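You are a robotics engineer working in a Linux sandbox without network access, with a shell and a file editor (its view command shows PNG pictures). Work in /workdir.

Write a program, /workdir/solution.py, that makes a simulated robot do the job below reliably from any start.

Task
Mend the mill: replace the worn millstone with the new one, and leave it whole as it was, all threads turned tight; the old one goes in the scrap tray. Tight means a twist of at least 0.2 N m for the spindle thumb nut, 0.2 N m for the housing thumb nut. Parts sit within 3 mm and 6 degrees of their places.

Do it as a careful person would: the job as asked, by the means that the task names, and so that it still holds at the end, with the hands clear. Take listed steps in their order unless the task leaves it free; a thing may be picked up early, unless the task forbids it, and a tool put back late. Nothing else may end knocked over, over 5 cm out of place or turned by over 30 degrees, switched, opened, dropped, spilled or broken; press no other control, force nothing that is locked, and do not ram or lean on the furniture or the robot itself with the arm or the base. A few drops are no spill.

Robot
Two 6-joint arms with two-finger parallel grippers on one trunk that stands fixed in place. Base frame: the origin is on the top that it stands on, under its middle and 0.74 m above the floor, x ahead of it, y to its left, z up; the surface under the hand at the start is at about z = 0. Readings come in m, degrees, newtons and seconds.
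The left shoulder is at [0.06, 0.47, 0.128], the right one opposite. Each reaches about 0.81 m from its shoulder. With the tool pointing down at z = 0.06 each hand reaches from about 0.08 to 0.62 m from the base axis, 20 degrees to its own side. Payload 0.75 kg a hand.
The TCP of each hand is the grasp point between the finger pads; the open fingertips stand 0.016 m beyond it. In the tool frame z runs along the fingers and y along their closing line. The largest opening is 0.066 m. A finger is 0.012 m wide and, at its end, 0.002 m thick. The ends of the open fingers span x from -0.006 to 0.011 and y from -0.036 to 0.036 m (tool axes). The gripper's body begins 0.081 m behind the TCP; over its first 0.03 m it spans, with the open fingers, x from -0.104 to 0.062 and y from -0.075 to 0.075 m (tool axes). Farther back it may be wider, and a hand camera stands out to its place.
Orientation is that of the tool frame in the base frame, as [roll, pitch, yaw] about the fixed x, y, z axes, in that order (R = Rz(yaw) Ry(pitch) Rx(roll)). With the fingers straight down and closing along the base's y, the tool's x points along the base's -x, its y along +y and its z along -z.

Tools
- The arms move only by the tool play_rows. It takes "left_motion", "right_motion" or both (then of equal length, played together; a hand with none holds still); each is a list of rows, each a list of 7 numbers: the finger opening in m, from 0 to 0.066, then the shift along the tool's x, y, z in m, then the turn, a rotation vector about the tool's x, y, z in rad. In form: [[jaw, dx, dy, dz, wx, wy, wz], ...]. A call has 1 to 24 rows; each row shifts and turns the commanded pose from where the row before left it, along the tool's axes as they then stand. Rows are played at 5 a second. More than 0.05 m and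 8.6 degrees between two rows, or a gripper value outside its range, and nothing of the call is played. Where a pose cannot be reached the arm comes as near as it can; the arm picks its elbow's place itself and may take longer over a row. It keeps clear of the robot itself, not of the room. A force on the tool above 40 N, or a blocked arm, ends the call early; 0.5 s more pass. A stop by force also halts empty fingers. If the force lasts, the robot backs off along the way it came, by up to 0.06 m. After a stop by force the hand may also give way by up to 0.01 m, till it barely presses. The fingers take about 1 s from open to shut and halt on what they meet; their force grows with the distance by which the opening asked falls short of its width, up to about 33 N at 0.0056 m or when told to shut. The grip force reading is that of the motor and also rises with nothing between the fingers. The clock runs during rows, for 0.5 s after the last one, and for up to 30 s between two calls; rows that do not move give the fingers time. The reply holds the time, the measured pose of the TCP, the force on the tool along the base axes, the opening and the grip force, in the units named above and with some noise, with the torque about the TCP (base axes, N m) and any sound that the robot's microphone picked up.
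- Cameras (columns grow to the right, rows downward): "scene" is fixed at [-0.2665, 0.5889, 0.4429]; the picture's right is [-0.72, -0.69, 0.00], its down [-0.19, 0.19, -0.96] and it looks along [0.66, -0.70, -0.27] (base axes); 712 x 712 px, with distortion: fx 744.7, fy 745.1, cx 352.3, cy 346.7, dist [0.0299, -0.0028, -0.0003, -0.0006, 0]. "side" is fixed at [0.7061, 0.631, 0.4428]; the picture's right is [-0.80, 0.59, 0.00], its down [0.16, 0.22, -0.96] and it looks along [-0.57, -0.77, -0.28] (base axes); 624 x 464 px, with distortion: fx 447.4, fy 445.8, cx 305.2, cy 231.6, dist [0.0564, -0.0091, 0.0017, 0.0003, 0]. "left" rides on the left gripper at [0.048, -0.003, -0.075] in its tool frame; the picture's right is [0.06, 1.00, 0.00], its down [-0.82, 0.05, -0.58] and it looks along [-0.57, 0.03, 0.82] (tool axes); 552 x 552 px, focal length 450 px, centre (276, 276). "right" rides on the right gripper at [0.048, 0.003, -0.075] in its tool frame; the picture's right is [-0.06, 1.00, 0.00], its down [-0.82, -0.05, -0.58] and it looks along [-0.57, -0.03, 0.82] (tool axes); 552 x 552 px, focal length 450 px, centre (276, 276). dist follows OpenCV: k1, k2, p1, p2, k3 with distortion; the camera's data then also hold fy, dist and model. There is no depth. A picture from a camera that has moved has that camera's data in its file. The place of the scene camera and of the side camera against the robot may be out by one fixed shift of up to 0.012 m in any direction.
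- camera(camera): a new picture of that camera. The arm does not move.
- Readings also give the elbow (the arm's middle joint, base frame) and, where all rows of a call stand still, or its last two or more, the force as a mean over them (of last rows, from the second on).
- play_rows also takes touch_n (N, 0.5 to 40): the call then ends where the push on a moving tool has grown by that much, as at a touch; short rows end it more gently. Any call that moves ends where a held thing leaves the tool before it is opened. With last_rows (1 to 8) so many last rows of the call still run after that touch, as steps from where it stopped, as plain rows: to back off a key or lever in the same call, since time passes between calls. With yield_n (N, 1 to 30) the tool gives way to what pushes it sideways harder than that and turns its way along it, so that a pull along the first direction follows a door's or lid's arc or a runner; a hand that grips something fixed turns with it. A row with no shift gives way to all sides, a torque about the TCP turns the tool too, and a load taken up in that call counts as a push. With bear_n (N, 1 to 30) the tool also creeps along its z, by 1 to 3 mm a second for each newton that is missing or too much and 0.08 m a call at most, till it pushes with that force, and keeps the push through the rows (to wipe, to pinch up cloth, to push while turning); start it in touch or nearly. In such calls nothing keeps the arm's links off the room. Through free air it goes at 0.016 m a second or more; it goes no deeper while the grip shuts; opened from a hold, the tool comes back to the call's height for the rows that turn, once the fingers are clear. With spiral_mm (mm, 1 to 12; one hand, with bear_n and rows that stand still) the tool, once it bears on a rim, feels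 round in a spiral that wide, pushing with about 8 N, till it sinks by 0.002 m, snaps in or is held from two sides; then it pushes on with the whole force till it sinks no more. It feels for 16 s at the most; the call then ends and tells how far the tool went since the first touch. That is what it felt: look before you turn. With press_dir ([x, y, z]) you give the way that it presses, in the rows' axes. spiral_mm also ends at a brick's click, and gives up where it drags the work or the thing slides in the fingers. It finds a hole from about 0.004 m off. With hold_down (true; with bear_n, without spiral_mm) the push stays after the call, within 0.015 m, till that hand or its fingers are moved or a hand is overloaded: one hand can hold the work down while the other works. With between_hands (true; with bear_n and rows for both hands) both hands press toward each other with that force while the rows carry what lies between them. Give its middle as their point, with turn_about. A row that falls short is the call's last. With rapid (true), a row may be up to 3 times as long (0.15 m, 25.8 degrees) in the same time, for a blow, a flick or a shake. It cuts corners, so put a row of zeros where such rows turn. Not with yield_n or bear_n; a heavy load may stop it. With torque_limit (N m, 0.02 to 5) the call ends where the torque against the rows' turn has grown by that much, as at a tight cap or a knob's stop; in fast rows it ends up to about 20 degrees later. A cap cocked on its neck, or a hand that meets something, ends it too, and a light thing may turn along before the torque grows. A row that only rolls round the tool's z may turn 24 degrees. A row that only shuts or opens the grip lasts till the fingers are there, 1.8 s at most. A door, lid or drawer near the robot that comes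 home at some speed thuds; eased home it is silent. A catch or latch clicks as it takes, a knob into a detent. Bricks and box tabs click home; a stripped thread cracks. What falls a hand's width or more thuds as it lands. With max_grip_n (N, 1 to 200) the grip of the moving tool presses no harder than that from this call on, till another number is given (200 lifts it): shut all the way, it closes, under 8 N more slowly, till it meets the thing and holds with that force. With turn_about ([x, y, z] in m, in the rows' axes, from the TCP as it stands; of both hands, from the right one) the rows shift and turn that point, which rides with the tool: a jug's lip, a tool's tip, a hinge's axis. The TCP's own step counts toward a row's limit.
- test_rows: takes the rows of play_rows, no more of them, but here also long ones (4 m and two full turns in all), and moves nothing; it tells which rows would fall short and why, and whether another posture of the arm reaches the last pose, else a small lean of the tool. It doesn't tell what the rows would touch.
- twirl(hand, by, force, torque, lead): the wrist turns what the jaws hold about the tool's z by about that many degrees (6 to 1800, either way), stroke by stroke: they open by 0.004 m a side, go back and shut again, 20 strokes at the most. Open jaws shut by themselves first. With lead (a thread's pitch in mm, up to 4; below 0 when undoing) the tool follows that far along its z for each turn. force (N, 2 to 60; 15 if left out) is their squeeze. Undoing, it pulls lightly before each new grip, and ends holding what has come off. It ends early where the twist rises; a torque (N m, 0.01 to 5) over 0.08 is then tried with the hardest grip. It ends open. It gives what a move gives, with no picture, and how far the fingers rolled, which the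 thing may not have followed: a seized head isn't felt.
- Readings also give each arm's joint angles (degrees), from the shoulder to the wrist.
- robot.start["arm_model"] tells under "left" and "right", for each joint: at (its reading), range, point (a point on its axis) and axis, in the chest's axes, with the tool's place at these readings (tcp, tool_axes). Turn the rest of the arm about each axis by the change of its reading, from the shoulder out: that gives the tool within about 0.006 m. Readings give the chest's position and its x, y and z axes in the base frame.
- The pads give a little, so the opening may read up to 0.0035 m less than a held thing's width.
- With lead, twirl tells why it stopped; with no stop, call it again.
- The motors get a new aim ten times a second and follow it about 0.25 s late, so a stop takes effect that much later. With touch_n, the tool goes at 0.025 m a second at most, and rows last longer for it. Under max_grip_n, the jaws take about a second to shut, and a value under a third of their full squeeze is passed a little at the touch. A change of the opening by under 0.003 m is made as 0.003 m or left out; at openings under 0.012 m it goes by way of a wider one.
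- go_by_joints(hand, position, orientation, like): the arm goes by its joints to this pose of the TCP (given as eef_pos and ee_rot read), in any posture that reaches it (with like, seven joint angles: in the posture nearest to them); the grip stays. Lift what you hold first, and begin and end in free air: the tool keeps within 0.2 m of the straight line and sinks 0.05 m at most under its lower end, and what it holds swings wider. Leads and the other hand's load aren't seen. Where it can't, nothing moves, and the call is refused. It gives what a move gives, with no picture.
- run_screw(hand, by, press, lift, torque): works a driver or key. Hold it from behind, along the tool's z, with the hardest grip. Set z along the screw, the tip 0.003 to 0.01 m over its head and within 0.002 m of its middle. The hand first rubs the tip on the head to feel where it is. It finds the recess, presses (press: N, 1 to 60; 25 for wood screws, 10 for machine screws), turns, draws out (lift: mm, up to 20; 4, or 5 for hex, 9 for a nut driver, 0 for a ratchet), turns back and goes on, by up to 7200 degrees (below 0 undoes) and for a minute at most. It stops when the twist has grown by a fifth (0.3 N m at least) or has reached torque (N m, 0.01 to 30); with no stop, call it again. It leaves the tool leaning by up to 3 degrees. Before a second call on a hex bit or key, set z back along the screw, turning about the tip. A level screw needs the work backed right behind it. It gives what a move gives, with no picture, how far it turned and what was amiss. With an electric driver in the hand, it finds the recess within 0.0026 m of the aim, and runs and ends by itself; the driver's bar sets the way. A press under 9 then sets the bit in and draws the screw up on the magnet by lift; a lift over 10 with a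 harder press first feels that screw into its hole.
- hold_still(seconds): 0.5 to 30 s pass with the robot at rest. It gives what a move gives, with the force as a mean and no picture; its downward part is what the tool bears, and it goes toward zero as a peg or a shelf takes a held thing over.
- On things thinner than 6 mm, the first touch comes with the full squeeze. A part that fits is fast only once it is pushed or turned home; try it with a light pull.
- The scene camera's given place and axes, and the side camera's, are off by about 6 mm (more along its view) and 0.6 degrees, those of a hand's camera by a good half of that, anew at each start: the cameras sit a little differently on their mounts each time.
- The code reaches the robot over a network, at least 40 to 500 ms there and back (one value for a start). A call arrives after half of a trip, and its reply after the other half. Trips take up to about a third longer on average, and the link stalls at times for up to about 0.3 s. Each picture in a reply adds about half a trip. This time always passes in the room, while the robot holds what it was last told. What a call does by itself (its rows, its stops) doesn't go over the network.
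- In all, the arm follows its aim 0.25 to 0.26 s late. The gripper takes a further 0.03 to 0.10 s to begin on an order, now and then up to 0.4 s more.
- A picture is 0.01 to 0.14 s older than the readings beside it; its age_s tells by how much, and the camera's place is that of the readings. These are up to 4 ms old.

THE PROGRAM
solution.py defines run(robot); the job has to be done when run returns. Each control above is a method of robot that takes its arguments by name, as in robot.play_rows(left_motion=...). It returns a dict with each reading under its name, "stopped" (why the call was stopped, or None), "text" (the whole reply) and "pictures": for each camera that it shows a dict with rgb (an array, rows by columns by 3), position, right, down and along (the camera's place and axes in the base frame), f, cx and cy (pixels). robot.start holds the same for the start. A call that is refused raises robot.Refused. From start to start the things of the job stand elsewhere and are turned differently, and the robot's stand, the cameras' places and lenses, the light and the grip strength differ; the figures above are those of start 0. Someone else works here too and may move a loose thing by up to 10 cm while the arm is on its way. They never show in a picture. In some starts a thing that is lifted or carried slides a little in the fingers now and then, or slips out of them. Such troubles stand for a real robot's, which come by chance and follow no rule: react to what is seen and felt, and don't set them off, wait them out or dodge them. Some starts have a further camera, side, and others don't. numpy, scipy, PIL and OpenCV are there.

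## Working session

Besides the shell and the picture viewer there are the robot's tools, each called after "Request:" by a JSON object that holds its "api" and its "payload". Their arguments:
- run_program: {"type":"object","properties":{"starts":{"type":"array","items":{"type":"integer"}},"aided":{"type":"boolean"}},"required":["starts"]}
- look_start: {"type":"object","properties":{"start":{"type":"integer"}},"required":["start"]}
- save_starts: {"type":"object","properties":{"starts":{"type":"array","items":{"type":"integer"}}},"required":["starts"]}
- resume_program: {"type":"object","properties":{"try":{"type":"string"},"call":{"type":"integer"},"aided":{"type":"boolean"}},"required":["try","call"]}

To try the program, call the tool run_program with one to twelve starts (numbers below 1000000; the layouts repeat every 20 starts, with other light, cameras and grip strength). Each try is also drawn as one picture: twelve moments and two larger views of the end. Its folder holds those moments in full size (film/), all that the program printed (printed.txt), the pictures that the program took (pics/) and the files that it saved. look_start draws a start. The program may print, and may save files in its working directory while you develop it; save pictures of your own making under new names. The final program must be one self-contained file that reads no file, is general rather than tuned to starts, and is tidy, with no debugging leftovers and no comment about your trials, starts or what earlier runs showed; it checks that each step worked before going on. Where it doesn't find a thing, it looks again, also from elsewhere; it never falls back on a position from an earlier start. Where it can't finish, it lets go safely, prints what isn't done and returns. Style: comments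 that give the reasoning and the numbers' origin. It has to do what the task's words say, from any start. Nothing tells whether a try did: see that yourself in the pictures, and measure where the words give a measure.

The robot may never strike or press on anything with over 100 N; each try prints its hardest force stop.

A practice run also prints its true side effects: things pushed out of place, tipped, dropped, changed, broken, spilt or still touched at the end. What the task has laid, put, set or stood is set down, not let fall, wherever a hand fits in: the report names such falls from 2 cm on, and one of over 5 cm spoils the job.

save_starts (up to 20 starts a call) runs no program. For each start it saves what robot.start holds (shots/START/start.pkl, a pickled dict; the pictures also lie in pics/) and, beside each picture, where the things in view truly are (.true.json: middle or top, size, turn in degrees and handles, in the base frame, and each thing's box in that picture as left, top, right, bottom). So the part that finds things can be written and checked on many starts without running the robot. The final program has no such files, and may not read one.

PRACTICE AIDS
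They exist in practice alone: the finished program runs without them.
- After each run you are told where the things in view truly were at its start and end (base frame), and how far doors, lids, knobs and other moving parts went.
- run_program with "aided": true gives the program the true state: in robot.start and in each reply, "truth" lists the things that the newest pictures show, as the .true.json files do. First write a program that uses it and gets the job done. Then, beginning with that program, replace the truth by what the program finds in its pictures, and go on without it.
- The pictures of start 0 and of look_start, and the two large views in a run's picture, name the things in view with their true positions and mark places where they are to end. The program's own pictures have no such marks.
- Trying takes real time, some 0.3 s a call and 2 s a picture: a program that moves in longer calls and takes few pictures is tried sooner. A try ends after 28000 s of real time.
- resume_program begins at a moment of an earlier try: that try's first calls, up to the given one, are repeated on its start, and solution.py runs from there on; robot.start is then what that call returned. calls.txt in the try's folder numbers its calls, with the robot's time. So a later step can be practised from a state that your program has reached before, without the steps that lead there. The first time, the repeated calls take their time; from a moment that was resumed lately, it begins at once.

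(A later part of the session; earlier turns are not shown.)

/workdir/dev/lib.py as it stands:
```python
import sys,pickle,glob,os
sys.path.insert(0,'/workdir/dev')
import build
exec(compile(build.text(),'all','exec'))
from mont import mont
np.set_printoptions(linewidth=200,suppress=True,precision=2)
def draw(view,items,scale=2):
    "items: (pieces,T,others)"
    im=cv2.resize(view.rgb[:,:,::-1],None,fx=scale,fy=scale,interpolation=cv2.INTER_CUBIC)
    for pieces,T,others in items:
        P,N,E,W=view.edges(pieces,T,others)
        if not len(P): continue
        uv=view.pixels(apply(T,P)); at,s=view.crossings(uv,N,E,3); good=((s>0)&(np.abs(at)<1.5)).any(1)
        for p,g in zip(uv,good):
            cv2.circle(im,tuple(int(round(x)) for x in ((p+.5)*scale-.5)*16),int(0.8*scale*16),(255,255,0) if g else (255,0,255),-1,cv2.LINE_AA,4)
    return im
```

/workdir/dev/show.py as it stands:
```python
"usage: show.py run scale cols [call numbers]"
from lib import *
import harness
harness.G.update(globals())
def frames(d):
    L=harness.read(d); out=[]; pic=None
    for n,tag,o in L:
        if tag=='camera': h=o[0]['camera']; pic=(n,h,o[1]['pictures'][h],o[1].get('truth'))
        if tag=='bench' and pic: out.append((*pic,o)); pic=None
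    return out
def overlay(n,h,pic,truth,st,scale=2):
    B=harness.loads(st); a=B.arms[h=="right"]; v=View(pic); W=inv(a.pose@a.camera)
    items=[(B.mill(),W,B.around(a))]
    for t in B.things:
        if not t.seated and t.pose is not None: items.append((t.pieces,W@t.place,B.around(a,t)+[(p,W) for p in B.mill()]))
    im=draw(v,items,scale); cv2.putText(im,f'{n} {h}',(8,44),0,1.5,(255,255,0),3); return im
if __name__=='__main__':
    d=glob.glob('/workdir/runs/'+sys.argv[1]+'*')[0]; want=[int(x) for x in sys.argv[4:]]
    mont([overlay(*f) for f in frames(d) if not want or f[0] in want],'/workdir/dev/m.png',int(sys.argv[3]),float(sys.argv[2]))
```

Request:
{"api": "run_program", "payload": {"starts": [40,41,43,44,45,46,47,48,50,51,52,53], "aided": true}}

```text
start 40: the program ran to its end; ended at 986 s after 499 calls; force stops 0; side effects: none; picture: runs/011_start40/film.png
truly, at the start (base frame, m): new millstone middle [0.179, 0.191, 0.024], turned -160.0 degrees; stone housing middle [0.315, 0.065, 0.13], turned -90.0 degrees; mill funnel middle [0.315, 0.065, 0.185], turned -90.0 degrees; spindle thumb nut middle [0.315, 0.065, 0.132], turned -90.0 degrees; housing thumb nut middle [0.315, 0.141, 0.115], turned -90.0 degrees; housing thumb nut middle [0.315, -0.011, 0.115], turned -90.0 degrees; scrap tray top [0.385, -0.165, 0.018], turned -90.0 degrees; flour mill base middle [0.304, 0.065, 0.075], turned -90.0 degrees; mill work board middle [0.325, 0.065, 0.007], turned -90.0 degrees; scrap tray middle [0.385, -0.165, 0.028], turned -90.0 degrees
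truly, at the end (base frame, m): new millstone middle [0.315, 0.066, 0.113], turned -157.0 degrees; stone housing middle [0.315, 0.064, 0.13], turned -90.0 degrees; mill funnel middle [0.316, 0.064, 0.185], turned -78.0 degrees; spindle thumb nut middle [0.315, 0.065, 0.132], turned -121.0 degrees; housing thumb nut middle [0.315, 0.141, 0.115], turned -128.0 degrees; housing thumb nut middle [0.315, -0.011, 0.115], turned -160.0 degrees; worn millstone middle [0.387, -0.162, 0.028], turned -112.0 degrees; scrap tray top [0.386, -0.164, 0.018], turned -90.0 degrees; scrap tray middle [0.386, -0.164, 0.028], turned -90.0 degrees; flour mill base middle [0.304, 0.065, 0.075], turned -90.0 degrees
Trouble: the worn stone has to be gripped anew.
The mill is mended.

start 41: the program ran to its end; ended at 870 s after 463 calls; force stops 0; side effects: none; picture: runs/011_start41/film.png
truly, at the start (base frame, m): new millstone middle [0.178, 0.249, 0.024], turned -13.0 degrees; stone housing middle [0.315, 0.065, 0.13], turned -90.0 degrees; mill funnel middle [0.315, 0.065, 0.185], turned -90.0 degrees; spindle thumb nut middle [0.315, 0.065, 0.132], turned -90.0 degrees; housing thumb nut middle [0.315, 0.141, 0.115], turned -90.0 degrees; housing thumb nut middle [0.315, -0.011, 0.115], turned -90.0 degrees; scrap tray top [0.385, -0.165, 0.018], turned -90.0 degrees; flour mill base middle [0.304, 0.065, 0.075], turned -90.0 degrees; mill work board middle [0.325, 0.065, 0.007], turned -90.0 degrees; scrap tray middle [0.385, -0.165, 0.028], turned -90.0 degrees
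truly, at the end (base frame, m): new millstone middle [0.166, 0.254, 0.021], turned -18.0 degrees; stone housing middle [0.346, 0.255, 0.045], turned -180.0 degrees; mill funnel middle [0.415, 0.445, 0.05], turned -31.0 degrees; spindle thumb nut middle [0.265, 0.382, 0.023], turned -71.0 degrees; housing thumb nut middle [0.283, 0.453, 0.024], turned -54.0 degrees; housing thumb nut middle [0.444, -0.325, 0.024], turned -145.0 degrees; worn millstone middle [0.386, -0.165, 0.028], turned -114.0 degrees; scrap tray top [0.385, -0.165, 0.018], turned -90.0 degrees; scrap tray middle [0.385, -0.165, 0.028], turned -90.0 degrees; flour mill base middle [0.304, 0.065, 0.075], turned -90.0 degrees; mill work board middle [0.325, 0.065, 0.007], turned -90.0 degrees
Trouble: the new stone slipped out of the fingers.
Trouble: the new stone is not where it was.
Trouble: the new stone cannot be found.
Trouble: the new stone cannot be found.
Trouble: the new stone cannot be found.
Trouble: the new stone is not where it was.
Not done: put on the new stone; put on the spindle nut; put on the housing; put on the right housing nut; put on the left housing nut; put on the funnel

start 43: the program ran to its end; ended at 244 s after 134 calls; force stops 0; side effects: none; picture: runs/011_start43/film.png
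truly, at the start (base frame, m): new millstone middle [0.23, 0.212, 0.024], turned 96.0 degrees; stone housing middle [0.315, -0.035, 0.13], turned -90.0 degrees; mill funnel middle [0.315, -0.035, 0.185], turned -90.0 degrees; housing thumb nut middle [0.315, 0.041, 0.115], turned -90.0 degrees; housing thumb nut middle [0.315, -0.111, 0.115], turned -90.0 degrees; scrap tray top [0.385, -0.265, 0.018], turned -90.0 degrees; scrap tray middle [0.385, -0.265, 0.028], turned -90.0 degrees
truly, at the end (base frame, m): new millstone middle [0.23, 0.212, 0.024], turned 96.0 degrees; stone housing middle [0.315, -0.035, 0.13], turned -90.0 degrees; mill funnel middle [0.315, -0.035, 0.185], turned -90.0 degrees; housing thumb nut middle [0.315, 0.041, 0.115], turned -90.0 degrees; housing thumb nut middle [0.315, -0.111, 0.115], turned -90.0 degrees; scrap tray top [0.385, -0.265, 0.018], turned -90.0 degrees; scrap tray middle [0.385, -0.265, 0.028], turned -90.0 degrees
Trouble: the mill is not where it was.
Trouble: the mill is not where it was.
Trouble: the mill is not where it was.
Trouble: the mill is not where it was.
Trouble: the mill is not where it was.
Trouble: the mill is not where it was.
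Not done: take off the funnel; take off the left housing nut; take off the right housing nut; take off the housing; take off the spindle nut; put the worn stone in the scrap tray; put on the new stone; put on the spindle nut; put on the housing; put on the right housing nut; put on the left housing nut; put on the funnel

start 44: the program ran to its end; ended at 903 s after 480 calls; force stops 0; side effects: none; picture: runs/011_start44/film.png
truly, at the start (base frame, m): new millstone middle [0.226, 0.201, 0.024], turned -179.0 degrees; stone housing middle [0.315, -0.035, 0.13], turned -90.0 degrees; mill funnel middle [0.315, -0.035, 0.185], turned -90.0 degrees; spindle thumb nut middle [0.315, -0.035, 0.132], turned -90.0 degrees; housing thumb nut middle [0.315, 0.041, 0.115], turned -90.0 degrees; housing thumb nut middle [0.315, -0.111, 0.115], turned -90.0 degrees; scrap tray top [0.385, -0.265, 0.018], turned -90.0 degrees; flour mill base middle [0.303, -0.035, 0.075], turned -90.0 degrees; scrap tray middle [0.385, -0.265, 0.028], turned -90.0 degrees; mill work board middle [0.325, -0.035, 0.007], turned -90.0 degrees; mill leaflet middle [0.599, 0.02, 0.133], turned -87.0 degrees
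truly, at the end (base frame, m): new millstone middle [0.316, -0.036, 0.113], turned 176.0 degrees; stone housing middle [0.315, -0.036, 0.13], turned -90.0 degrees; mill funnel middle [0.315, -0.036, 0.185], turned -87.0 degrees; spindle thumb nut middle [0.315, -0.035, 0.132], turned -129.0 degrees; housing thumb nut middle [0.315, 0.041, 0.115], turned -145.0 degrees; housing thumb nut middle [0.315, -0.111, 0.115], turned -139.0 degrees; worn millstone middle [0.387, -0.265, 0.028], turned -117.0 degrees; scrap tray top [0.385, -0.265, 0.018], turned -90.0 degrees; scrap tray middle [0.385, -0.265, 0.028], turned -90.0 degrees
The mill is mended.

start 45: the program ran to its end; ended at 914 s after 474 calls; force stops 0; side effects: none; picture: runs/011_start45/film.png
truly, at the start (base frame, m): new millstone middle [0.193, 0.195, 0.024], turned 131.0 degrees; stone housing middle [0.315, -0.035, 0.13], turned -90.0 degrees; mill funnel middle [0.315, -0.035, 0.185], turned -90.0 degrees; housing thumb nut middle [0.315, 0.041, 0.115], turned -90.0 degrees; housing thumb nut middle [0.315, -0.111, 0.115], turned -90.0 degrees; scrap tray top [0.385, -0.265, 0.018], turned -90.0 degrees; scrap tray middle [0.385, -0.265, 0.028], turned -90.0 degrees
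truly, at the end (base frame, m): new millstone middle [0.316, -0.036, 0.113], turned 133.0 degrees; stone housing middle [0.316, -0.035, 0.13], turned -90.0 degrees; mill funnel middle [0.315, -0.035, 0.185], turned -81.0 degrees; spindle thumb nut middle [0.315, -0.035, 0.132], turned -128.0 degrees; housing thumb nut middle [0.315, 0.041, 0.115], turned -132.0 degrees; housing thumb nut middle [0.315, -0.111, 0.115], turned -137.0 degrees; worn millstone middle [0.386, -0.267, 0.028], turned -118.0 degrees; scrap tray top [0.386, -0.265, 0.018], turned -90.0 degrees; scrap tray middle [0.386, -0.265, 0.028], turned -90.0 degrees; flour mill base middle [0.303, -0.035, 0.075], turned -90.0 degrees
Trouble: the housing is not where it was.
The mill is mended.

start 46: the program ran to its end; ended at 1153 s after 544 calls; force stops 0; side effects: none; picture: runs/011_start46/film.png
truly, at the start (base frame, m): new millstone middle [0.187, 0.218, 0.024], turned -104.0 degrees; stone housing middle [0.315, 0.065, 0.13], turned -90.0 degrees; mill funnel middle [0.315, 0.065, 0.185], turned -90.0 degrees; spindle thumb nut middle [0.315, 0.065, 0.132], turned -90.0 degrees; housing thumb nut middle [0.315, 0.141, 0.115], turned -90.0 degrees; housing thumb nut middle [0.315, -0.011, 0.115], turned -90.0 degrees; scrap tray top [0.385, -0.165, 0.018], turned -90.0 degrees; flour mill base middle [0.304, 0.065, 0.075], turned -90.0 degrees; mill work board middle [0.325, 0.065, 0.007], turned -90.0 degrees; scrap tray middle [0.385, -0.165, 0.028], turned -90.0 degrees
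truly, at the end (base frame, m): new millstone middle [0.316, 0.064, 0.113], turned -98.0 degrees; stone housing middle [0.316, 0.065, 0.13], turned -90.0 degrees; mill funnel middle [0.316, 0.065, 0.185], turned -74.0 degrees; spindle thumb nut middle [0.315, 0.065, 0.132], turned -120.0 degrees; housing thumb nut middle [0.315, 0.141, 0.115], turned -112.0 degrees; housing thumb nut middle [0.315, -0.011, 0.115], turned -132.0 degrees; worn millstone middle [0.384, -0.164, 0.028], turned -112.0 degrees; scrap tray top [0.385, -0.165, 0.018], turned -90.0 degrees; scrap tray middle [0.385, -0.165, 0.028], turned -90.0 degrees; flour mill base middle [0.303, 0.065, 0.075], turned -90.0 degrees
Trouble: the worn stone has to be gripped anew.
Trouble: the left housing nut is not where it was.
The mill is mended.

start 47: the program ran to its end; ended at 974 s after 491 calls; force stops 0; side effects: none; picture: runs/011_start47/film.png
truly, at the start (base frame, m): new millstone middle [0.247, 0.263, 0.024], turned -138.0 degrees; stone housing middle [0.315, -0.035, 0.13], turned -90.0 degrees; mill funnel middle [0.315, -0.035, 0.185], turned -90.0 degrees; housing thumb nut middle [0.315, 0.041, 0.115], turned -90.0 degrees; housing thumb nut middle [0.315, -0.111, 0.115], turned -90.0 degrees; scrap tray top [0.385, -0.265, 0.018], turned -90.0 degrees; scrap tray middle [0.385, -0.265, 0.028], turned -90.0 degrees
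truly, at the end (base frame, m): new millstone middle [0.315, -0.035, 0.113], turned -153.0 degrees; stone housing middle [0.316, -0.035, 0.13], turned -90.0 degrees; mill funnel middle [0.315, -0.035, 0.185], turned -96.0 degrees; spindle thumb nut middle [0.315, -0.035, 0.132], turned -121.0 degrees; housing thumb nut middle [0.315, 0.041, 0.115], turned -133.0 degrees; housing thumb nut middle [0.315, -0.111, 0.115], turned -138.0 degrees; worn millstone middle [0.385, -0.263, 0.028], turned -118.0 degrees; scrap tray top [0.385, -0.265, 0.018], turned -90.0 degrees; scrap tray middle [0.385, -0.265, 0.028], turned -90.0 degrees
The mill is mended.

start 48: the program ran to its end; ended at 843 s after 441 calls; force stops 0; side effects: none; picture: runs/011_start48/film.png
truly, at the start (base frame, m): new millstone middle [0.231, 0.247, 0.024], turned 178.0 degrees; stone housing middle [0.315, -0.035, 0.13], turned -90.0 degrees; mill funnel middle [0.315, -0.035, 0.185], turned -90.0 degrees; spindle thumb nut middle [0.315, -0.035, 0.132], turned -90.0 degrees; housing thumb nut middle [0.315, 0.041, 0.115], turned -90.0 degrees; housing thumb nut middle [0.315, -0.111, 0.115], turned -90.0 degrees; scrap tray top [0.385, -0.265, 0.018], turned -90.0 degrees; scrap tray middle [0.385, -0.265, 0.028], turned -90.0 degrees
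truly, at the end (base frame, m): new millstone middle [0.316, -0.035, 0.113], turned 167.0 degrees; stone housing middle [0.315, -0.034, 0.13], turned -90.0 degrees; mill funnel middle [0.315, -0.034, 0.185], turned -86.0 degrees; spindle thumb nut middle [0.315, -0.035, 0.132], turned -125.0 degrees; housing thumb nut middle [0.315, 0.041, 0.115], turned -132.0 degrees; housing thumb nut middle [0.315, -0.111, 0.115], turned -139.0 degrees; worn millstone middle [0.385, -0.264, 0.028], turned -118.0 degrees; scrap tray top [0.385, -0.265, 0.018], turned -90.0 degrees; scrap tray middle [0.385, -0.265, 0.028], turned -90.0 degrees
The mill is mended.

start 50: the program ran to its end; ended at 901 s after 454 calls; force stops 0; side effects: none; picture: runs/011_start50/film.png
truly, at the start (base frame, m): new millstone middle [0.251, 0.243, 0.024], turned -135.0 degrees; stone housing middle [0.315, -0.035, 0.13], turned -90.0 degrees; mill funnel middle [0.315, -0.035, 0.185], turned -90.0 degrees; spindle thumb nut middle [0.315, -0.035, 0.132], turned -90.0 degrees; housing thumb nut middle [0.315, 0.041, 0.115], turned -90.0 degrees; housing thumb nut middle [0.315, -0.111, 0.115], turned -90.0 degrees; scrap tray top [0.385, -0.265, 0.018], turned -90.0 degrees; scrap tray middle [0.385, -0.265, 0.028], turned -90.0 degrees
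truly, at the end (base frame, m): new millstone middle [0.315, -0.035, 0.113], turned -150.0 degrees; stone housing middle [0.315, -0.035, 0.13], turned -90.0 degrees; mill funnel middle [0.316, -0.035, 0.185], turned -86.0 degrees; spindle thumb nut middle [0.315, -0.035, 0.132], turned -122.0 degrees; housing thumb nut middle [0.315, 0.041, 0.115], turned -129.0 degrees; housing thumb nut middle [0.315, -0.111, 0.115], turned -138.0 degrees; worn millstone middle [0.385, -0.266, 0.028], turned -117.0 degrees; scrap tray top [0.385, -0.265, 0.018], turned -90.0 degrees; scrap tray middle [0.385, -0.265, 0.028], turned -90.0 degrees
The mill is mended.

start 51: the program ran to its end; ended at 991 s after 551 calls; force stops 0; side effects: none; picture: runs/011_start51/film.png
truly, at the start (base frame, m): new millstone middle [0.208, 0.234, 0.024], turned 91.0 degrees; stone housing middle [0.315, 0.065, 0.13], turned -90.0 degrees; mill funnel middle [0.315, 0.065, 0.185], turned -90.0 degrees; spindle thumb nut middle [0.315, 0.065, 0.132], turned -90.0 degrees; housing thumb nut middle [0.315, 0.141, 0.115], turned -90.0 degrees; housing thumb nut middle [0.315, -0.011, 0.115], turned -90.0 degrees; flour mill base middle [0.304, 0.065, 0.075], turned -90.0 degrees; mill work board middle [0.325, 0.065, 0.007], turned -90.0 degrees; scrap tray middle [0.385, -0.165, 0.028], turned -90.0 degrees; mill leaflet middle [0.627, 0.109, 0.133], turned -93.0 degrees
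truly, at the end (base frame, m): new millstone middle [0.315, 0.065, 0.113], turned 90.0 degrees; stone housing middle [0.315, 0.065, 0.13], turned -90.0 degrees; mill funnel middle [0.315, 0.065, 0.185], turned -99.0 degrees; spindle thumb nut middle [0.315, 0.065, 0.132], turned -126.0 degrees; housing thumb nut middle [0.315, 0.141, 0.115], turned -155.0 degrees; housing thumb nut middle [0.315, -0.011, 0.115], turned -155.0 degrees; worn millstone middle [0.385, -0.166, 0.028], turned -111.0 degrees; scrap tray middle [0.385, -0.165, 0.028], turned -90.0 degrees; flour mill base middle [0.304, 0.065, 0.075], turned -90.0 degrees
The mill is mended.

start 52: the program ran to its end; ended at 958 s after 501 calls; force stops 0; side effects: none; picture: runs/011_start52/film.png
truly, at the start (base frame, m): new millstone middle [0.184, 0.246, 0.024], turned -35.0 degrees; stone housing middle [0.315, 0.065, 0.13], turned -90.0 degrees; mill funnel middle [0.315, 0.065, 0.185], turned -90.0 degrees; spindle thumb nut middle [0.315, 0.065, 0.132], turned -90.0 degrees; housing thumb nut middle [0.315, 0.141, 0.115], turned -90.0 degrees; housing thumb nut middle [0.315, -0.011, 0.115], turned -90.0 degrees; scrap tray top [0.385, -0.165, 0.018], turned -90.0 degrees; flour mill base middle [0.304, 0.065, 0.075], turned -90.0 degrees; mill work board middle [0.325, 0.065, 0.007], turned -90.0 degrees; scrap tray middle [0.385, -0.165, 0.028], turned -90.0 degrees
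truly, at the end (base frame, m): new millstone middle [0.314, 0.064, 0.113], turned -34.0 degrees; stone housing middle [0.316, 0.065, 0.13], turned -90.0 degrees; mill funnel middle [0.316, 0.065, 0.185], turned -74.0 degrees; spindle thumb nut middle [0.315, 0.065, 0.132], turned -124.0 degrees; housing thumb nut middle [0.315, 0.141, 0.115], turned -139.0 degrees; housing thumb nut middle [0.315, -0.011, 0.115], turned -130.0 degrees; worn millstone middle [0.386, -0.164, 0.028], turned -111.0 degrees; scrap tray top [0.385, -0.165, 0.018], turned -90.0 degrees; scrap tray middle [0.385, -0.165, 0.028], turned -90.0 degrees; flour mill base middle [0.303, 0.065, 0.075], turned -90.0 degrees
Trouble: the worn stone has to be gripped anew.
The mill is mended.

start 53: the program ran to its end; ended at 869 s after 426 calls; force stops 0; side effects: none; picture: runs/011_start53/film.png
truly, at the start (base frame, m): new millstone middle [0.216, 0.241, 0.024], turned -128.0 degrees; stone housing middle [0.315, -0.035, 0.13], turned -90.0 degrees; mill funnel middle [0.315, -0.035, 0.185], turned -90.0 degrees; housing thumb nut middle [0.315, 0.041, 0.115], turned -90.0 degrees; housing thumb nut middle [0.315, -0.111, 0.115], turned -90.0 degrees; scrap tray top [0.385, -0.265, 0.018], turned -90.0 degrees; scrap tray middle [0.385, -0.265, 0.028], turned -90.0 degrees
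truly, at the end (base frame, m): new millstone middle [0.315, -0.036, 0.113], turned -136.0 degrees; stone housing middle [0.315, -0.036, 0.13], turned -90.0 degrees; mill funnel middle [0.314, -0.035, 0.185], turned -87.0 degrees; spindle thumb nut middle [0.315, -0.035, 0.132], turned -122.0 degrees; housing thumb nut middle [0.315, 0.041, 0.115], turned -134.0 degrees; housing thumb nut middle [0.315, -0.111, 0.115], turned -140.0 degrees; worn millstone middle [0.386, -0.266, 0.028], turned -118.0 degrees; scrap tray top [0.385, -0.265, 0.018], turned -90.0 degrees; scrap tray middle [0.385, -0.265, 0.028], turned -90.0 degrees
The mill is mended.
```

```bash
cd /workdir; cat > dev/sum.sh <<'E'
#!/bin/bash
# usage: sum.sh 011
for d in /workdir/runs/$1_start*; do echo "== $(basename $d) $(tail -1 $d/log.txt | cut -c1-22)"; grep 'PRINT\|TIGHTEN\|sits\|left the tool\|sound\|hear\|PECKS' $d/log.txt | sed 's/\[(\[.*//; s/ r[0-9]*\]/]/' | cut -c1-${2:-150}; done
E
chmod +x dev/sum.sh; dev/sum.sh 011
```

```text
== 011_start40 [499 986s r1962] PRINT
[182 420s] PRINT Trouble: the worn stone has to be gripped anew.
[240 511s] sits new stone True 0.98 [ 0.   0.8  0.2  0.1 -0.  -0.3] 
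[298 629s] TIGHTEN spindle nut 0.381
[301 632s] sits spindle nut True 0.86 [-0.  -0.3  0.7  0.1 -0.5 -0.1] 
[326 670s] sits housing True 0.99 [ 0.2 -1.3 -0.5 -0.2  0.1  0.1] 
[399 806s] TIGHTEN right housing nut 0.379
[402 809s] sits right housing nut True 0.89 [-0.3  0.4  0.6 -0.1 -0.  -0. ] 
[473 945s] TIGHTEN left housing nut 0.395
[476 948s] sits left housing nut True 0.93 [-0.3  0.4  0.5 -0.4 -0.2 -0.1] 
[498 982s] sits funnel True 0.77 [-0.  -0.3  0.3 -0.3  0.5  0.1] 
[499 986s] PRINT The mill is mended.
== 011_start41 [463 870s r1358] PRINT
[182 400s] play_rows {} | stopped in row 6 (left hand): the held thing left the tool; the commanded pose is now the measured one
[182 400s] PRINT Trouble: the new stone slipped out of the fingers.
[230 479s] PRINT Trouble: the new stone is not where it was.
[293 583s] PRINT Trouble: the new stone cannot be found.
[355 687s] PRINT Trouble: the new stone cannot be found.
[417 793s] PRINT Trouble: the new stone cannot be found.
[462 867s] PRINT Trouble: the new stone is not where it was.
[463 870s] PRINT Not done: put on the new stone; put on the spindle nut; put on the housing; put on the right housing nut; put on the left housing nut
== 011_start43 [134 244s r344] PRINT 
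[33 60s] PRINT Trouble: the mill is not where it was.
[53 95s] PRINT Trouble: the mill is not where it was.
[73 130s] PRINT Trouble: the mill is not where it was.
[93 166s] PRINT Trouble: the mill is not where it was.
[113 201s] PRINT Trouble: the mill is not where it was.
[133 239s] PRINT Trouble: the mill is not where it was.
[134 244s] PRINT Not done: take off the funnel; take off the left housing nut; take off the right housing nut; take off the housing; take off the spin
== 011_start44 [480 903s r1830] PRINT
[194 416s] sits new stone True 0.95 [ 0.5  0.1  1.1  0.2  0.  -0.1] 
[267 545s] TIGHTEN spindle nut 0.327
[296 576s] TIGHTEN spindle nut 0.406
[299 580s] sits spindle nut True 0.77 [-0.6  0.4  0.  -0.3 -0.6 -0. ] 
[324 612s] sits housing True 0.99 [ 0.3 -0.6 -0.3  0.1 -0.2 -0.1] 
[397 749s] TIGHTEN right housing nut 0.341
[400 752s] sits right housing nut True 0.86 [-0.4  0.3  0.9 -0.7 -0.3  0.1] 
[453 862s] TIGHTEN left housing nut 0.358
[456 866s] sits left housing nut True 0.77 [-0.3 -0.  -0.3 -0.1 -0.2 -0.1] 
[479 899s] sits funnel True 0.55 [ 0.1 -0.4  0.1 -0.2 -0.4 -0.1] 
[480 903s] PRINT The mill is mended.
== 011_start45 [474 914s r1851] PRINT
[198 416s] sits new stone True 0.97 [ 0.2  0.2  1.2  0.3  0.1 -0.8] 
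[259 533s] TIGHTEN spindle nut 0.353
[262 536s] sits spindle nut True 0.68 [-0.2  0.6 -0.8 -0.2 -0.5  0.1] 
[264 540s] PRINT Trouble: the housing is not where it was.
[307 611s] sits housing True 0.98 [ 0.2  0.2 -0.   0.1 -0.2  0.2] 
[372 735s] TIGHTEN right housing nut 0.335
[375 738s] sits right housing nut True 0.92 [-0.2  0.1 -0.3  0.2 -0.2 -0.1] 
[446 871s] TIGHTEN left housing nut 0.411
[449 874s] sits left housing nut True 0.85 [-0.3 -0.2  0.2  0.2 -0.1 -0.1] 
[473 910s] sits funnel True 0.56 [ 0.2 -0.1 -0.1 -0.3 -0.6  0. ] 
[474 914s] PRINT The mill is mended.
== 011_start46 [544 1152s r2180] PRIN
[183 454s] PRINT Trouble: the worn stone has to be gripped anew.
[244 557s] sits new stone True 0.97 [0.5 0.3 1.  0.2 0.1 0.2] 
[315 704s] TIGHTEN spindle nut 0.349
[318 708s] sits spindle nut True 0.79 [-0.3  0.5 -0.6 -0.3 -0.3 -0. ] 
[343 751s] sits housing True 0.95 [ 0.4  0.1  0.1 -0.1 -0.4  0.3] 
[413 894s] TIGHTEN right housing nut 0.331
[416 897s] sits right housing nut True 0.82 [-0.3  0.2  0.2 -0.3 -0.3 -0. ] 
[419 904s] PRINT Trouble: the left housing nut is not where it was.
[493 1063s] TIGHTEN left housing nut 0.356
[496 1066s] sits left housing nut True 0.75 [-0.5 -0.   0.4  0.2 -0.3 -0.1] 
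[543 1148s] sits funnel True 0.87 [ 0.2 -0.1 -0.  -0.4 -0.  -0.2] 
[544 1152s] PRINT The mill is mended.
== 011_start47 [491 973s r2016] PRINT
[192 438s] sits new stone True 0.96 [ 0.2  0.1  0.7  0.1  0.1 -0.1] 
[251 558s] TIGHTEN spindle nut 0.362
[254 561s] sits spindle nut True 0.75 [-0.4  0.4 -0.  -0.3 -0.4  0. ] 
[279 598s] sits housing True 0.99 [ 0.9  0.4 -0.3  0.1  0.  -0. ] 
[352 736s] TIGHTEN right housing nut 0.351
[355 739s] sits right housing nut True 0.9 [-0.4  0.2  0.8 -0.  -0.5 -0.1] 
[429 883s] TIGHTEN left housing nut 0.305
[464 926s] TIGHTEN left housing nut 0.347
[467 929s] sits left housing nut True 0.82 [-0.5 -0.   0.6  0.3 -0.3 -0. ] 
[490 969s] sits funnel True 0.58 [ 0.4  0.3 -0.  -0.3 -0.2  0.1] 
[491 973s] PRINT The mill is mended.
== 011_start48 [441 842s r1705] PRINT
[189 400s] sits new stone True 0.95 [ 0.4  0.7  1.2  0.2 -0.  -0.2] 
[254 517s] TIGHTEN spindle nut 0.378
[257 520s] sits spindle nut True 0.77 [-0.3  0.6 -1.2 -0.2 -0.4  0.1] 
[285 558s] sits housing True 0.94 [-0.1  0.8  0.   0.3 -0.4 -0.1] 
[355 685s] TIGHTEN right housing nut 0.364
[358 687s] sits right housing nut True 0.88 [ 0.  -0.3 -0.3  0.5 -0.2  0. ] 
[414 802s] TIGHTEN left housing nut 0.332
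[417 804s] sits left housing nut True 0.77 [-0.3 -0.2  1.1  0.2 -0.4  0.1] 
[440 838s] sits funnel True 0.56 [-0.5  0.8  0.9 -0.6 -0.8 -0. ] 
[441 842s] PRINT The mill is mended.
== 011_start50 [454 901s r1814] PRINT
[188 422s] sits new stone True 0.97 [-0.   0.8  0.9  0.2  0.1  0.3] 
[253 543s] TIGHTEN spindle nut 0.34
[256 547s] sits spindle nut True 0.85 [-0.2 -0.2 -0.3  0.3 -0.2 -0.1] 
[281 582s] sits housing True 0.98 [ 0.8 -0.2  0.   0.2 -0.1 -0. ] 
[353 714s] TIGHTEN right housing nut 0.342
[356 717s] sits right housing nut True 0.91 [-0.4  0.1  0.9  0.  -0.3  0.1] 
[424 852s] TIGHTEN left housing nut 0.337
[427 855s] sits left housing nut True 0.91 [-0.2 -0.1  0.3 -0.1 -0.2 -0. ] 
[453 896s] sits funnel True 0.57 [ 0.7  0.2  0.1 -0.2 -0.3 -0. ] 
[454 901s] PRINT The mill is mended.
== 011_start51 [551 991s r2046] PRINT
[202 430s] sits new stone True 0.97 [-0.7  0.8  1.1  0.3  0.2  0.2] 
[285 573s] TIGHTEN spindle nut 0.34
[288 576s] sits spindle nut True 0.77 [ 0.2 -0.3 -0.4  0.1  0.3  0. ] 
[313 614s] sits housing True 0.9 [ 0.3  0.2  0.5 -0.1 -0.5 -0.3] 
[392 752s] TIGHTEN right housing nut 0.311
[429 792s] TIGHTEN right housing nut 0.326
[441 808s] TIGHTEN right housing nut 0.361
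[444 811s] sits right housing nut True 0.93 [-0.1 -0.4  0.9  0.2  0.1  0. ] 
[525 952s] TIGHTEN left housing nut 0.349
[528 955s] sits left housing nut True 0.8 [-0.2 -0.1  0.2  0.1  0.2  0.1] 
[550 987s] sits funnel True 0.9 [ 0.1 -0.9  0.4  0.1  0.1 -0.1] 
[551 991s] PRINT The mill is mended.
== 011_start52 [501 958s r1906] PRINT
[172 393s] PRINT Trouble: the worn stone has to be gripped anew.
[230 479s] sits new stone True 0.98 [-0.8  0.1  0.5  0.2 -0.   0.3] 
[296 601s] TIGHTEN spindle nut 0.372
[299 604s] sits spindle nut True 0.77 [ 0.3  0.3  0.5 -0.6  0.2 -0.1] 
[324 640s] sits housing True 0.95 [ 1.2  0.3  0.1 -0.2 -0.1  0.2] 
[396 770s] TIGHTEN right housing nut 0.36
[399 774s] sits right housing nut True 0.89 [-0.3  0.1  0.1 -0.4 -0.1  0.1] 
[453 883s] TIGHTEN left housing nut 0.343
[456 886s] sits left housing nut True 0.88 [-0.5  0.   0.8 -0.  -0.4 -0.1] 
[500 954s] sits funnel True 0.77 [-0.  -0.1  0.1 -0.2  0.2  0. ] 
[501 958s] PRINT The mill is mended.
== 011_start53 [426 868s r1683] PRINT
[202 432s] sits new stone True 0.95 [ 0.1 -0.4  0.6  0.2  0.  -0.2] 
[262 550s] TIGHTEN spindle nut 0.349
[265 553s] sits spindle nut True 0.77 [-0.2  0.5 -0.1 -0.2 -0.3  0. ] 
[290 588s] sits housing True 0.98 [-0.5 -0.3 -0.1  0.2 -0.3  0.2] 
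[336 696s] TIGHTEN right housing nut 0.374
[339 700s] sits right housing nut True 0.85 [-0.3  0.1  0.8 -0.1 -0.2 -0.1] 
[399 826s] TIGHTEN left housing nut 0.37
[402 829s] sits left housing nut True 0.78 [-0.1  0.6  0.5 -0.9  0.2  0.1] 
[425 864s] sits funnel True 0.55 [-0.4  0.   0.3 -0.2 -0.7  0.1] 
[426 868s] PRINT The mill is mended.
```

```bash
cd /workdir; sed -n '1,32p' runs/011_start43/log.txt | cut -c1-200; grep -n 'STEP 7' runs/011_start41/log.txt; awk '/STEP 7/{f=1} f' runs/011_start41/log.txt | head -70 | cut -c1-230
```

```text
[0 0s r0] STEP 0 survey []
[1 3s r3] go l [240. 200. 330.] err [ 1.9  0.4 -1.6  0.4  0.4  0.1] F [-5.1, 6.8, -7.0] 0.0659   
[2 3s r12] search_mill False 1 [0. 0. 0.] [0.99 0.58 0.57 0.57 0.57 0.58]
[3 8s r16] go l [200. 100. 330.] err [ 0.2  1.  -0.1 -0.1 -0.   0.1] F [-3.4, 10.2, -8.9] 0.0659   
[4 8s r21] search_mill True 2 [309.9 -29.9  -0.4] [0.64 0.65 0.64 0.64 0.65 0.63]
[5 12s r26] go l [-58. 116. 260.] err [-0.7 -1.4  3.3 -0.6 -0.   0.2] F [3.4, -8.3, 3.6] 0.0659   
[6 12s r27] look l True 0.62 333 [ 1.1 -0.4  0.5  0.3 -0.3  0. ]
[7 15s r30] go l [-118.  254.  260.] err [ 0.  -0.9  1.5 -0.2  0.   0. ] F [2.3, -6.3, 3.9] 0.0659   
[8 15s r31] look l True 0.69 209 [-0.7  0.3  0.9 -0.  -0.  -0. ]
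[8 15s r32] search new stone [-83.1 246.9  14.1  -0.5   0. ] [([0.23, 0.212, 0.024], 96.0, 0)]
[8 15s r32] search scrap tray None [([0.385, -0.265, 0.028], -90.0, 0)]
[9 19s r35] go l [ -3. 321. 260.] err [ 0.5 -0.7 -1.8  0.2 -0.3 -0.1] F [-5.4, 4.7, -5.3] 0.0659   
[10 19s r37] look l False 0.0 0 [ 0.1 -0.1 -0.1 -0.   0.   0. ]
[10 19s r37] search scrap tray None [([0.385, -0.265, 0.028], -90.0, 0)]
[11 21s r39] go l [-14. 472. 258.] err [-1.4 -1.2  1.5  0.  -0.1 -0.4] F [5.1, -1.2, 2.7] 0.0659   
[12 24s r42] go r [ 240. -200.  330.] err [ 0.6 -2.4 -1.3 -0.1  0.6 -0.2] F [-3.6, -6.5, -5.6] 0.0659   
[13 24s r46] search_mill False 1 [0. 0. 0.] [0.95 0.59 0.6  0.6  0.59 0.36]
[14 29s r50] go r [ 200. -100.  330.] err [ 0.9 -1.1  0.9 -0.2 -0.2 -0.1] F [-2.4, -8.0, -7.1] 0.0659   
[15 29s r53] search_mill True 2 [313.4 -38.5  -0.1] [0.6  0.59 0.6  0.59 0.61 0.59]
[16 33s r57] go r [ -73. -113.  260.] err [-0.8  1.5  2.3  0.5 -0.5  0.1] F [2.6, 6.7, 3.4] 0.0659   
[17 33s r59] look r False 0.36 192 [-0.  0. -0. -0. -0. -0.]
[18 36s r62] go r [-131. -250.  260.] err [-2.3  1.6 -1.   0.3  0.2  0.6] F [1.9, 5.7, 3.8] 0.0659   
[19 36s r63] look r True 0.51 158 [ 2.   0.1  2.7  0.3  0.  -0. ]
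[19 36s r63] sight new stone [-87.9 231.4  13.9] -0.7 0.0 [([0.23, 0.212, 0.024], 96.0, 0)]
[19 36s r63] search new stone [-83.1 246.9  14.1  -0.5   0. ] [([0.23, 0.212, 0.024], 96.0, 0)]
[19 36s r64] search scrap tray None [([0.385, -0.265, 0.028], -90.0, 0)]
[20 40s r67] go r [ -13. -309.  260.] err [ 0.6  1.3 -0.9 -0.4  0.1 -0.1] F [-5.2, -1.8, -4.2] 0.0659   
[21 40s r69] look r False 0.0 0 [-0.  -0.  -0.1 -0.1  0.  -0. ]
[21 40s r70] search scrap tray None [([0.385, -0.265, 0.028], -90.0, 0)]
[22 44s r74] go r [-45. -65. 260.] err [ 0.4 -1.  -1.2 -0.3  0.6 -0. ] F [-4.8, -7.9, -4.3] 0.0659   
[23 44s r75] look r False 0.41 268 [-0. -0. -0. -0. -0. -0.]
[23 44s r75] search scrap tray None [([0.385, -0.265, 0.028], -90.0, 0)]
195:[170 381s r734] STEP 7 put_on ['new stone']
[170 381s r734] STEP 7 put_on ['new stone']
[170 381s r734] choose new stone left -62 0
[171 384s r737] go r [ -37. -506.  220.] err [-2.1 -0.7  0.4  0.  -0.4  0.1] F [0.2, 1.4, -3.5] 0.0659   
[172 387s r740] go l [-136.  185.   90.] err [ 0.8  0.3 -1.7  0.2  0.1 -0. ] F [-2.1, 6.4, -1.3] 0.0661   
[173 387s r740] look l True 0.98 78 [-0.4 -0.2 -0.1  0.   0.  -0. ]
[173 387s r741] sight new stone [-137.4  184.5   14.3] -0.6 0.98 [([0.178, 0.249, 0.024], -13.0, 0)]
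[174 389s r742] go l [-137.  185.   60.] err [ 0.7 -1.  -0.3  0.1  0.1  0.4] F [1.2, -0.7, 3.7] 0.0661   
[175 389s r743] look l True 1.0 68 [-0.1  0.2 -0.3  0.   0.   0. ]
[175 389s r743] sight new stone [-137.7  184.8   13.8] -0.4 0.98 [([0.178, 0.249, 0.024], -13.0, 0)]
[176 391s r744] go l [-138.  185.   55.] err [ 0.6 -0.8 -0.6  0.1  0.  -0.3] F [-1.0, -0.4, 2.4] 0.0661   
[177 393s r747] go l [-138.  185.   34.] err [-0.1  0.4  0.1 -0.1 -0.  -0. ] F [0.9, 0.5, 3.9] 0.0661 T  
[178 395s r751] grip l 0 0.0538 33.3 [-0.5  0.1 -1.1  0.1  0.1  0.1]
[179 396s r753] go l [-138.  185.   40.] err [-0.7  1.8  0.2  0.1 -0.1 -0.2] F [0.2, 1.0, -6.3] 0.0538 L  
[180 398s r755] go l [-138.  185.   46.] err [-1.4  2.6 -0.6  0.2  0.1 -0.1] F [0.6, 0.4, -6.3] 0.0538 L  
[181 398s r756] look l True 0.96 46 [ 0.   0.1 -0.1  0.   0.   0. ] new stone 0.97 [-0.5  0.2 -0.9  0.  -0.   0.2] at [-139.1  187.4   25.9] tilt [ 0.2 -0.3] [([0.177, 0.252, 0.036], -13.0, 0)]
[182 400s r759] play_rows {} | stopped in row 6 (left hand): the held thing left the tool; the commanded pose is now the measured one
[182 400s r759] PRINT Trouble: the new stone slipped out of the fingers.
[183 401s r760] grip l 0.012 0.0121 0.0 [0. 0. 0. 0. 0. 0.]
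[184 403s r762] go l [-118.  160.  155.] err [-0.2  0.3 -0.6  0.1 -0.   0.1] F [-0.9, 0.5, -5.2] 0.0121   
[185 404s r763] grip r 0.066 0.0659 0.0 [ 0.6 -0.6  0.2 -0.1 -0.1  0. ]
[186 406s r764] go r [ -39. -508.  266.] err [-0.3 -0.5 -6.  -0.2  0.9 -0.1] F [-3.6, -1.3, -5.3] 0.0659   
[187 408s r766] go l [-70. 108. 260.] err [ 1.   1.2  2.8 -0.2 -0.2  0. ] F [-0.4, 0.1, -3.9] 0.0121   
[188 408s r767] look l True 0.82 128 [ 0.5 -0.3  0.3 -0.  -0.2 -0. ]
[189 410s r770] go l [-129.  246.  260.] err [-1.3  0.6 -0.3 -0.2  0.1 -0.1] F [1.6, -4.5, 3.4] 0.0121   
[190 410s r771] look l True 0.94 47 [-0.4  0.   0.1  0.   0.1  0. ]
[190 410s r771] sight housing [ 30.7 190.7  14.1] -89.8 0.0 [([0.346, 0.255, 0.045], -180.0, 0)]
[190 410s r777] search housing [ 30.7 190.7  14.1 -89.8   0. ] [([0.346, 0.255, 0.045], -180.0, 0)]
[190 410s r777] sight spindle nut [-50.8 317.3  14. ] -125.0 0.65 [([0.265, 0.382, 0.023], -71.0, 0)]
[190 410s r777] sight worn stone [  73.5 -229.5   18.5] -22.4 0.0 [([0.386, -0.165, 0.028], -114.0, 0)]
[190 410s r777] search worn stone [  73.5 -229.5   18.5  -22.4    0. ] [([0.386, -0.165, 0.028], -114.0, 0)]
[190 410s r778] search new stone None [([0.166, 0.254, 0.021], -18.0, 26)]
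[190 410s r778] sight scrap tray [  71.9 -229.9   14.3] -0.3 0.0 [([0.385, -0.165, 0.028], -90.0, 0)]
[190 410s r778] search scrap tray [  71.9 -229.9   14.3   -0.3    0. ] [([0.385, -0.165, 0.028], -90.0, 0)]
[191 419s r785] go l [-10. 305. 260.] err [ 1.3 -1.2 -3.1  0.5  0.3  0.1] F [-6.0, 1.7, -5.7] 0.0121   
[192 419s r785] look l False 1.0 19 [ 0.  0.  0. -0. -0.  0.]
[192 419s r785] sight funnel [ 99.7 380.3  14.5] 55.6 0.74 [([0.415, 0.445, 0.05], -31.0, 0)]
[192 419s r786] sight housing [ 31.3 190.1  13.6] -89.7 0.95 [([0.346, 0.255, 0.045], -180.0, 0)]
[192 419s r786] search new stone None [([0.166, 0.254, 0.021], -18.0, 26)]
[193 421s r788] go l [-28. 377. 257.] err [-2.  -2.   1.7 -0.   0.1 -0.2] F [4.7, -1.9, 4.0] 0.0121   
[194 425s r791] go r [ -63. -117.  260.] err [ 1.1  0.8  0.3  0.3  0.1 -0.2] F [-3.9, -7.6, -3.7] 0.0659   
[195 425s r793] look r True 0.8 167 [-0.5 -0.1 -0.2 -0.   0.  -0. ]
[196 427s r795] go r [-121. -255.  260.] err [ 0.1  0.2 -0.8 -0.  -0.   0.2] F [1.9, 6.6, 2.8] 0.0659   
[197 427s r796] look r True 0.87 171 [-0.6  0.  -0.1  0.   0.   0. ]
[197 427s r796] sight left housing nut [-32.1 383.2  14.6] -113.4 0.86 [([0.283, 0.453, 0.024], -54.0, 0), ([0.444, -0.325, 0.024], -145.0, 0)]
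[197 427s r796] sight housing [ 31.4 191.   14. ] -88.7 0.81 [([0.346, 0.255, 0.045], -180.0, 0)]
[197 427s r796] sight spindle nut [-50.7 315.9  14. ] -125.3 0.91 [([0.265, 0.382, 0.023], -71.0, 0)]
[197 427s r796] sight worn stone [  73.5 -229.5   18.5] -22.4 0.0 [([0.386, -0.165, 0.028], -114.0, 0)]
[197 427s r796] search worn stone [  73.5 -229.5   18.5  -22.4    0. ] [([0.386, -0.165, 0.028], -114.0, 0)]
[197 427s r797] search new stone None [([0.166, 0.254, 0.021], -18.0, 26)]
[198 430s r800] go r [  -4. -323.  260.] err [-0.8 -0.7 -2.5 -0.4  0.4 -0.1] F [-4.6, -4.0, -4.0] 0.0659   
[199 430s r801] look r False 0.0 0 [ 0.2  0.   0.  -0.  -0.  -0. ]
[199 430s r801] sight right housing nut [ 130.  -389.8   14. ] 155.8 0.92 [([0.283, 0.453, 0.024], -54.0, 0), ([0.444, -0.325, 0.024], -145.0, 0)]
[199 430s r801] sight worn stone [  71.9 -230.3   18.7] -23.2 0.69 [([0.386, -0.165, 0.028], -114.0, 0)]
[199 430s r801] search new stone None [([0.166, 0.254, 0.021], -18.0, 26)]
[199 430s r801] sight scrap tray [  70.2 -228.8   13.9] 0.3 0.73 [([0.385, -0.165, 0.028], -90.0, 0)]
[200 434s r804] go r [ -39. -506.  258.] err [-0.6  0.8  1.4  0.  -0.1  0. ] F [4.6, 1.8, 3.3] 0.0659   
[201 436s r806] go l [-156.  222.  260.] err [ 0.3 -0.1 -3.3  0.   0.3 -0.1] F [-2.0, 4.4, -4.4] 0.0121   
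[202 436s r807] look l True 0.8 73 [-0.1 -0.1  0.   0.  -0.  -0. ]
[202 436s r807] search new stone None [([0.166, 0.254, 0.021], -18.0, 26)]
[203 438s r809] go l [-144.  239.  260.] err [-0.1  1.7  2.4 -0.2 -0.3  0.2] F [2.0, -3.9, 3.1] 0.0121   
[204 438s r810] look l True 0.92 66 [-0.2  0.2  0.1  0.  -0.   0. ]
[204 438s r810] search new stone None [([0.166, 0.254, 0.021], -18.0, 26)]
[205 441s r813] go l [-129.   68.  260.] err [ 1.3  0.2 -1.8  0.5  0.4  0.1] F [-2.7, 7.9, -4.9] 0.0121   
[206 441s r814] look l True 0.8 89 [ 0.3 -0.1 -0.  -0.  -0.   0. ]
[206 441s r814] search new stone None [([0.166, 0.254, 0.021], -18.0, 26)]
[207 445s r818] go l [-171.  379.  260.] err [-2.   0.8 -0.5  0.  -0.7 -0.2] F [1.6, -1.2, 3.2] 0.0121   
[208 445s r818] look l False 0.0 0 [-0.  -0.1 -0.1 -0.   0.   0. ]
[208 445s r819] search new stone None [([0.166, 0.254, 0.021], -18.0, 26)]
[209 448s r822] go l [ 36. 218. 260.] err [ 0.5 -0.5 -1.7 -0.   0.6  0.1] F [-6.6, 5.3, -5.1] 0.0121   
[210 448s r824] look l True 1.0 65 [-0.2 -0.   0.2 -0.   0.1  0. ]
```

```bash
cd /workdir/dev; python3 show.py 011_start43 0.6 3 2 6 17 19 21 23; cp m.png m1.png; python3 show.py 011_start41 0.6 3 181 188 190 202 204 230
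```

```text
(no output)
```

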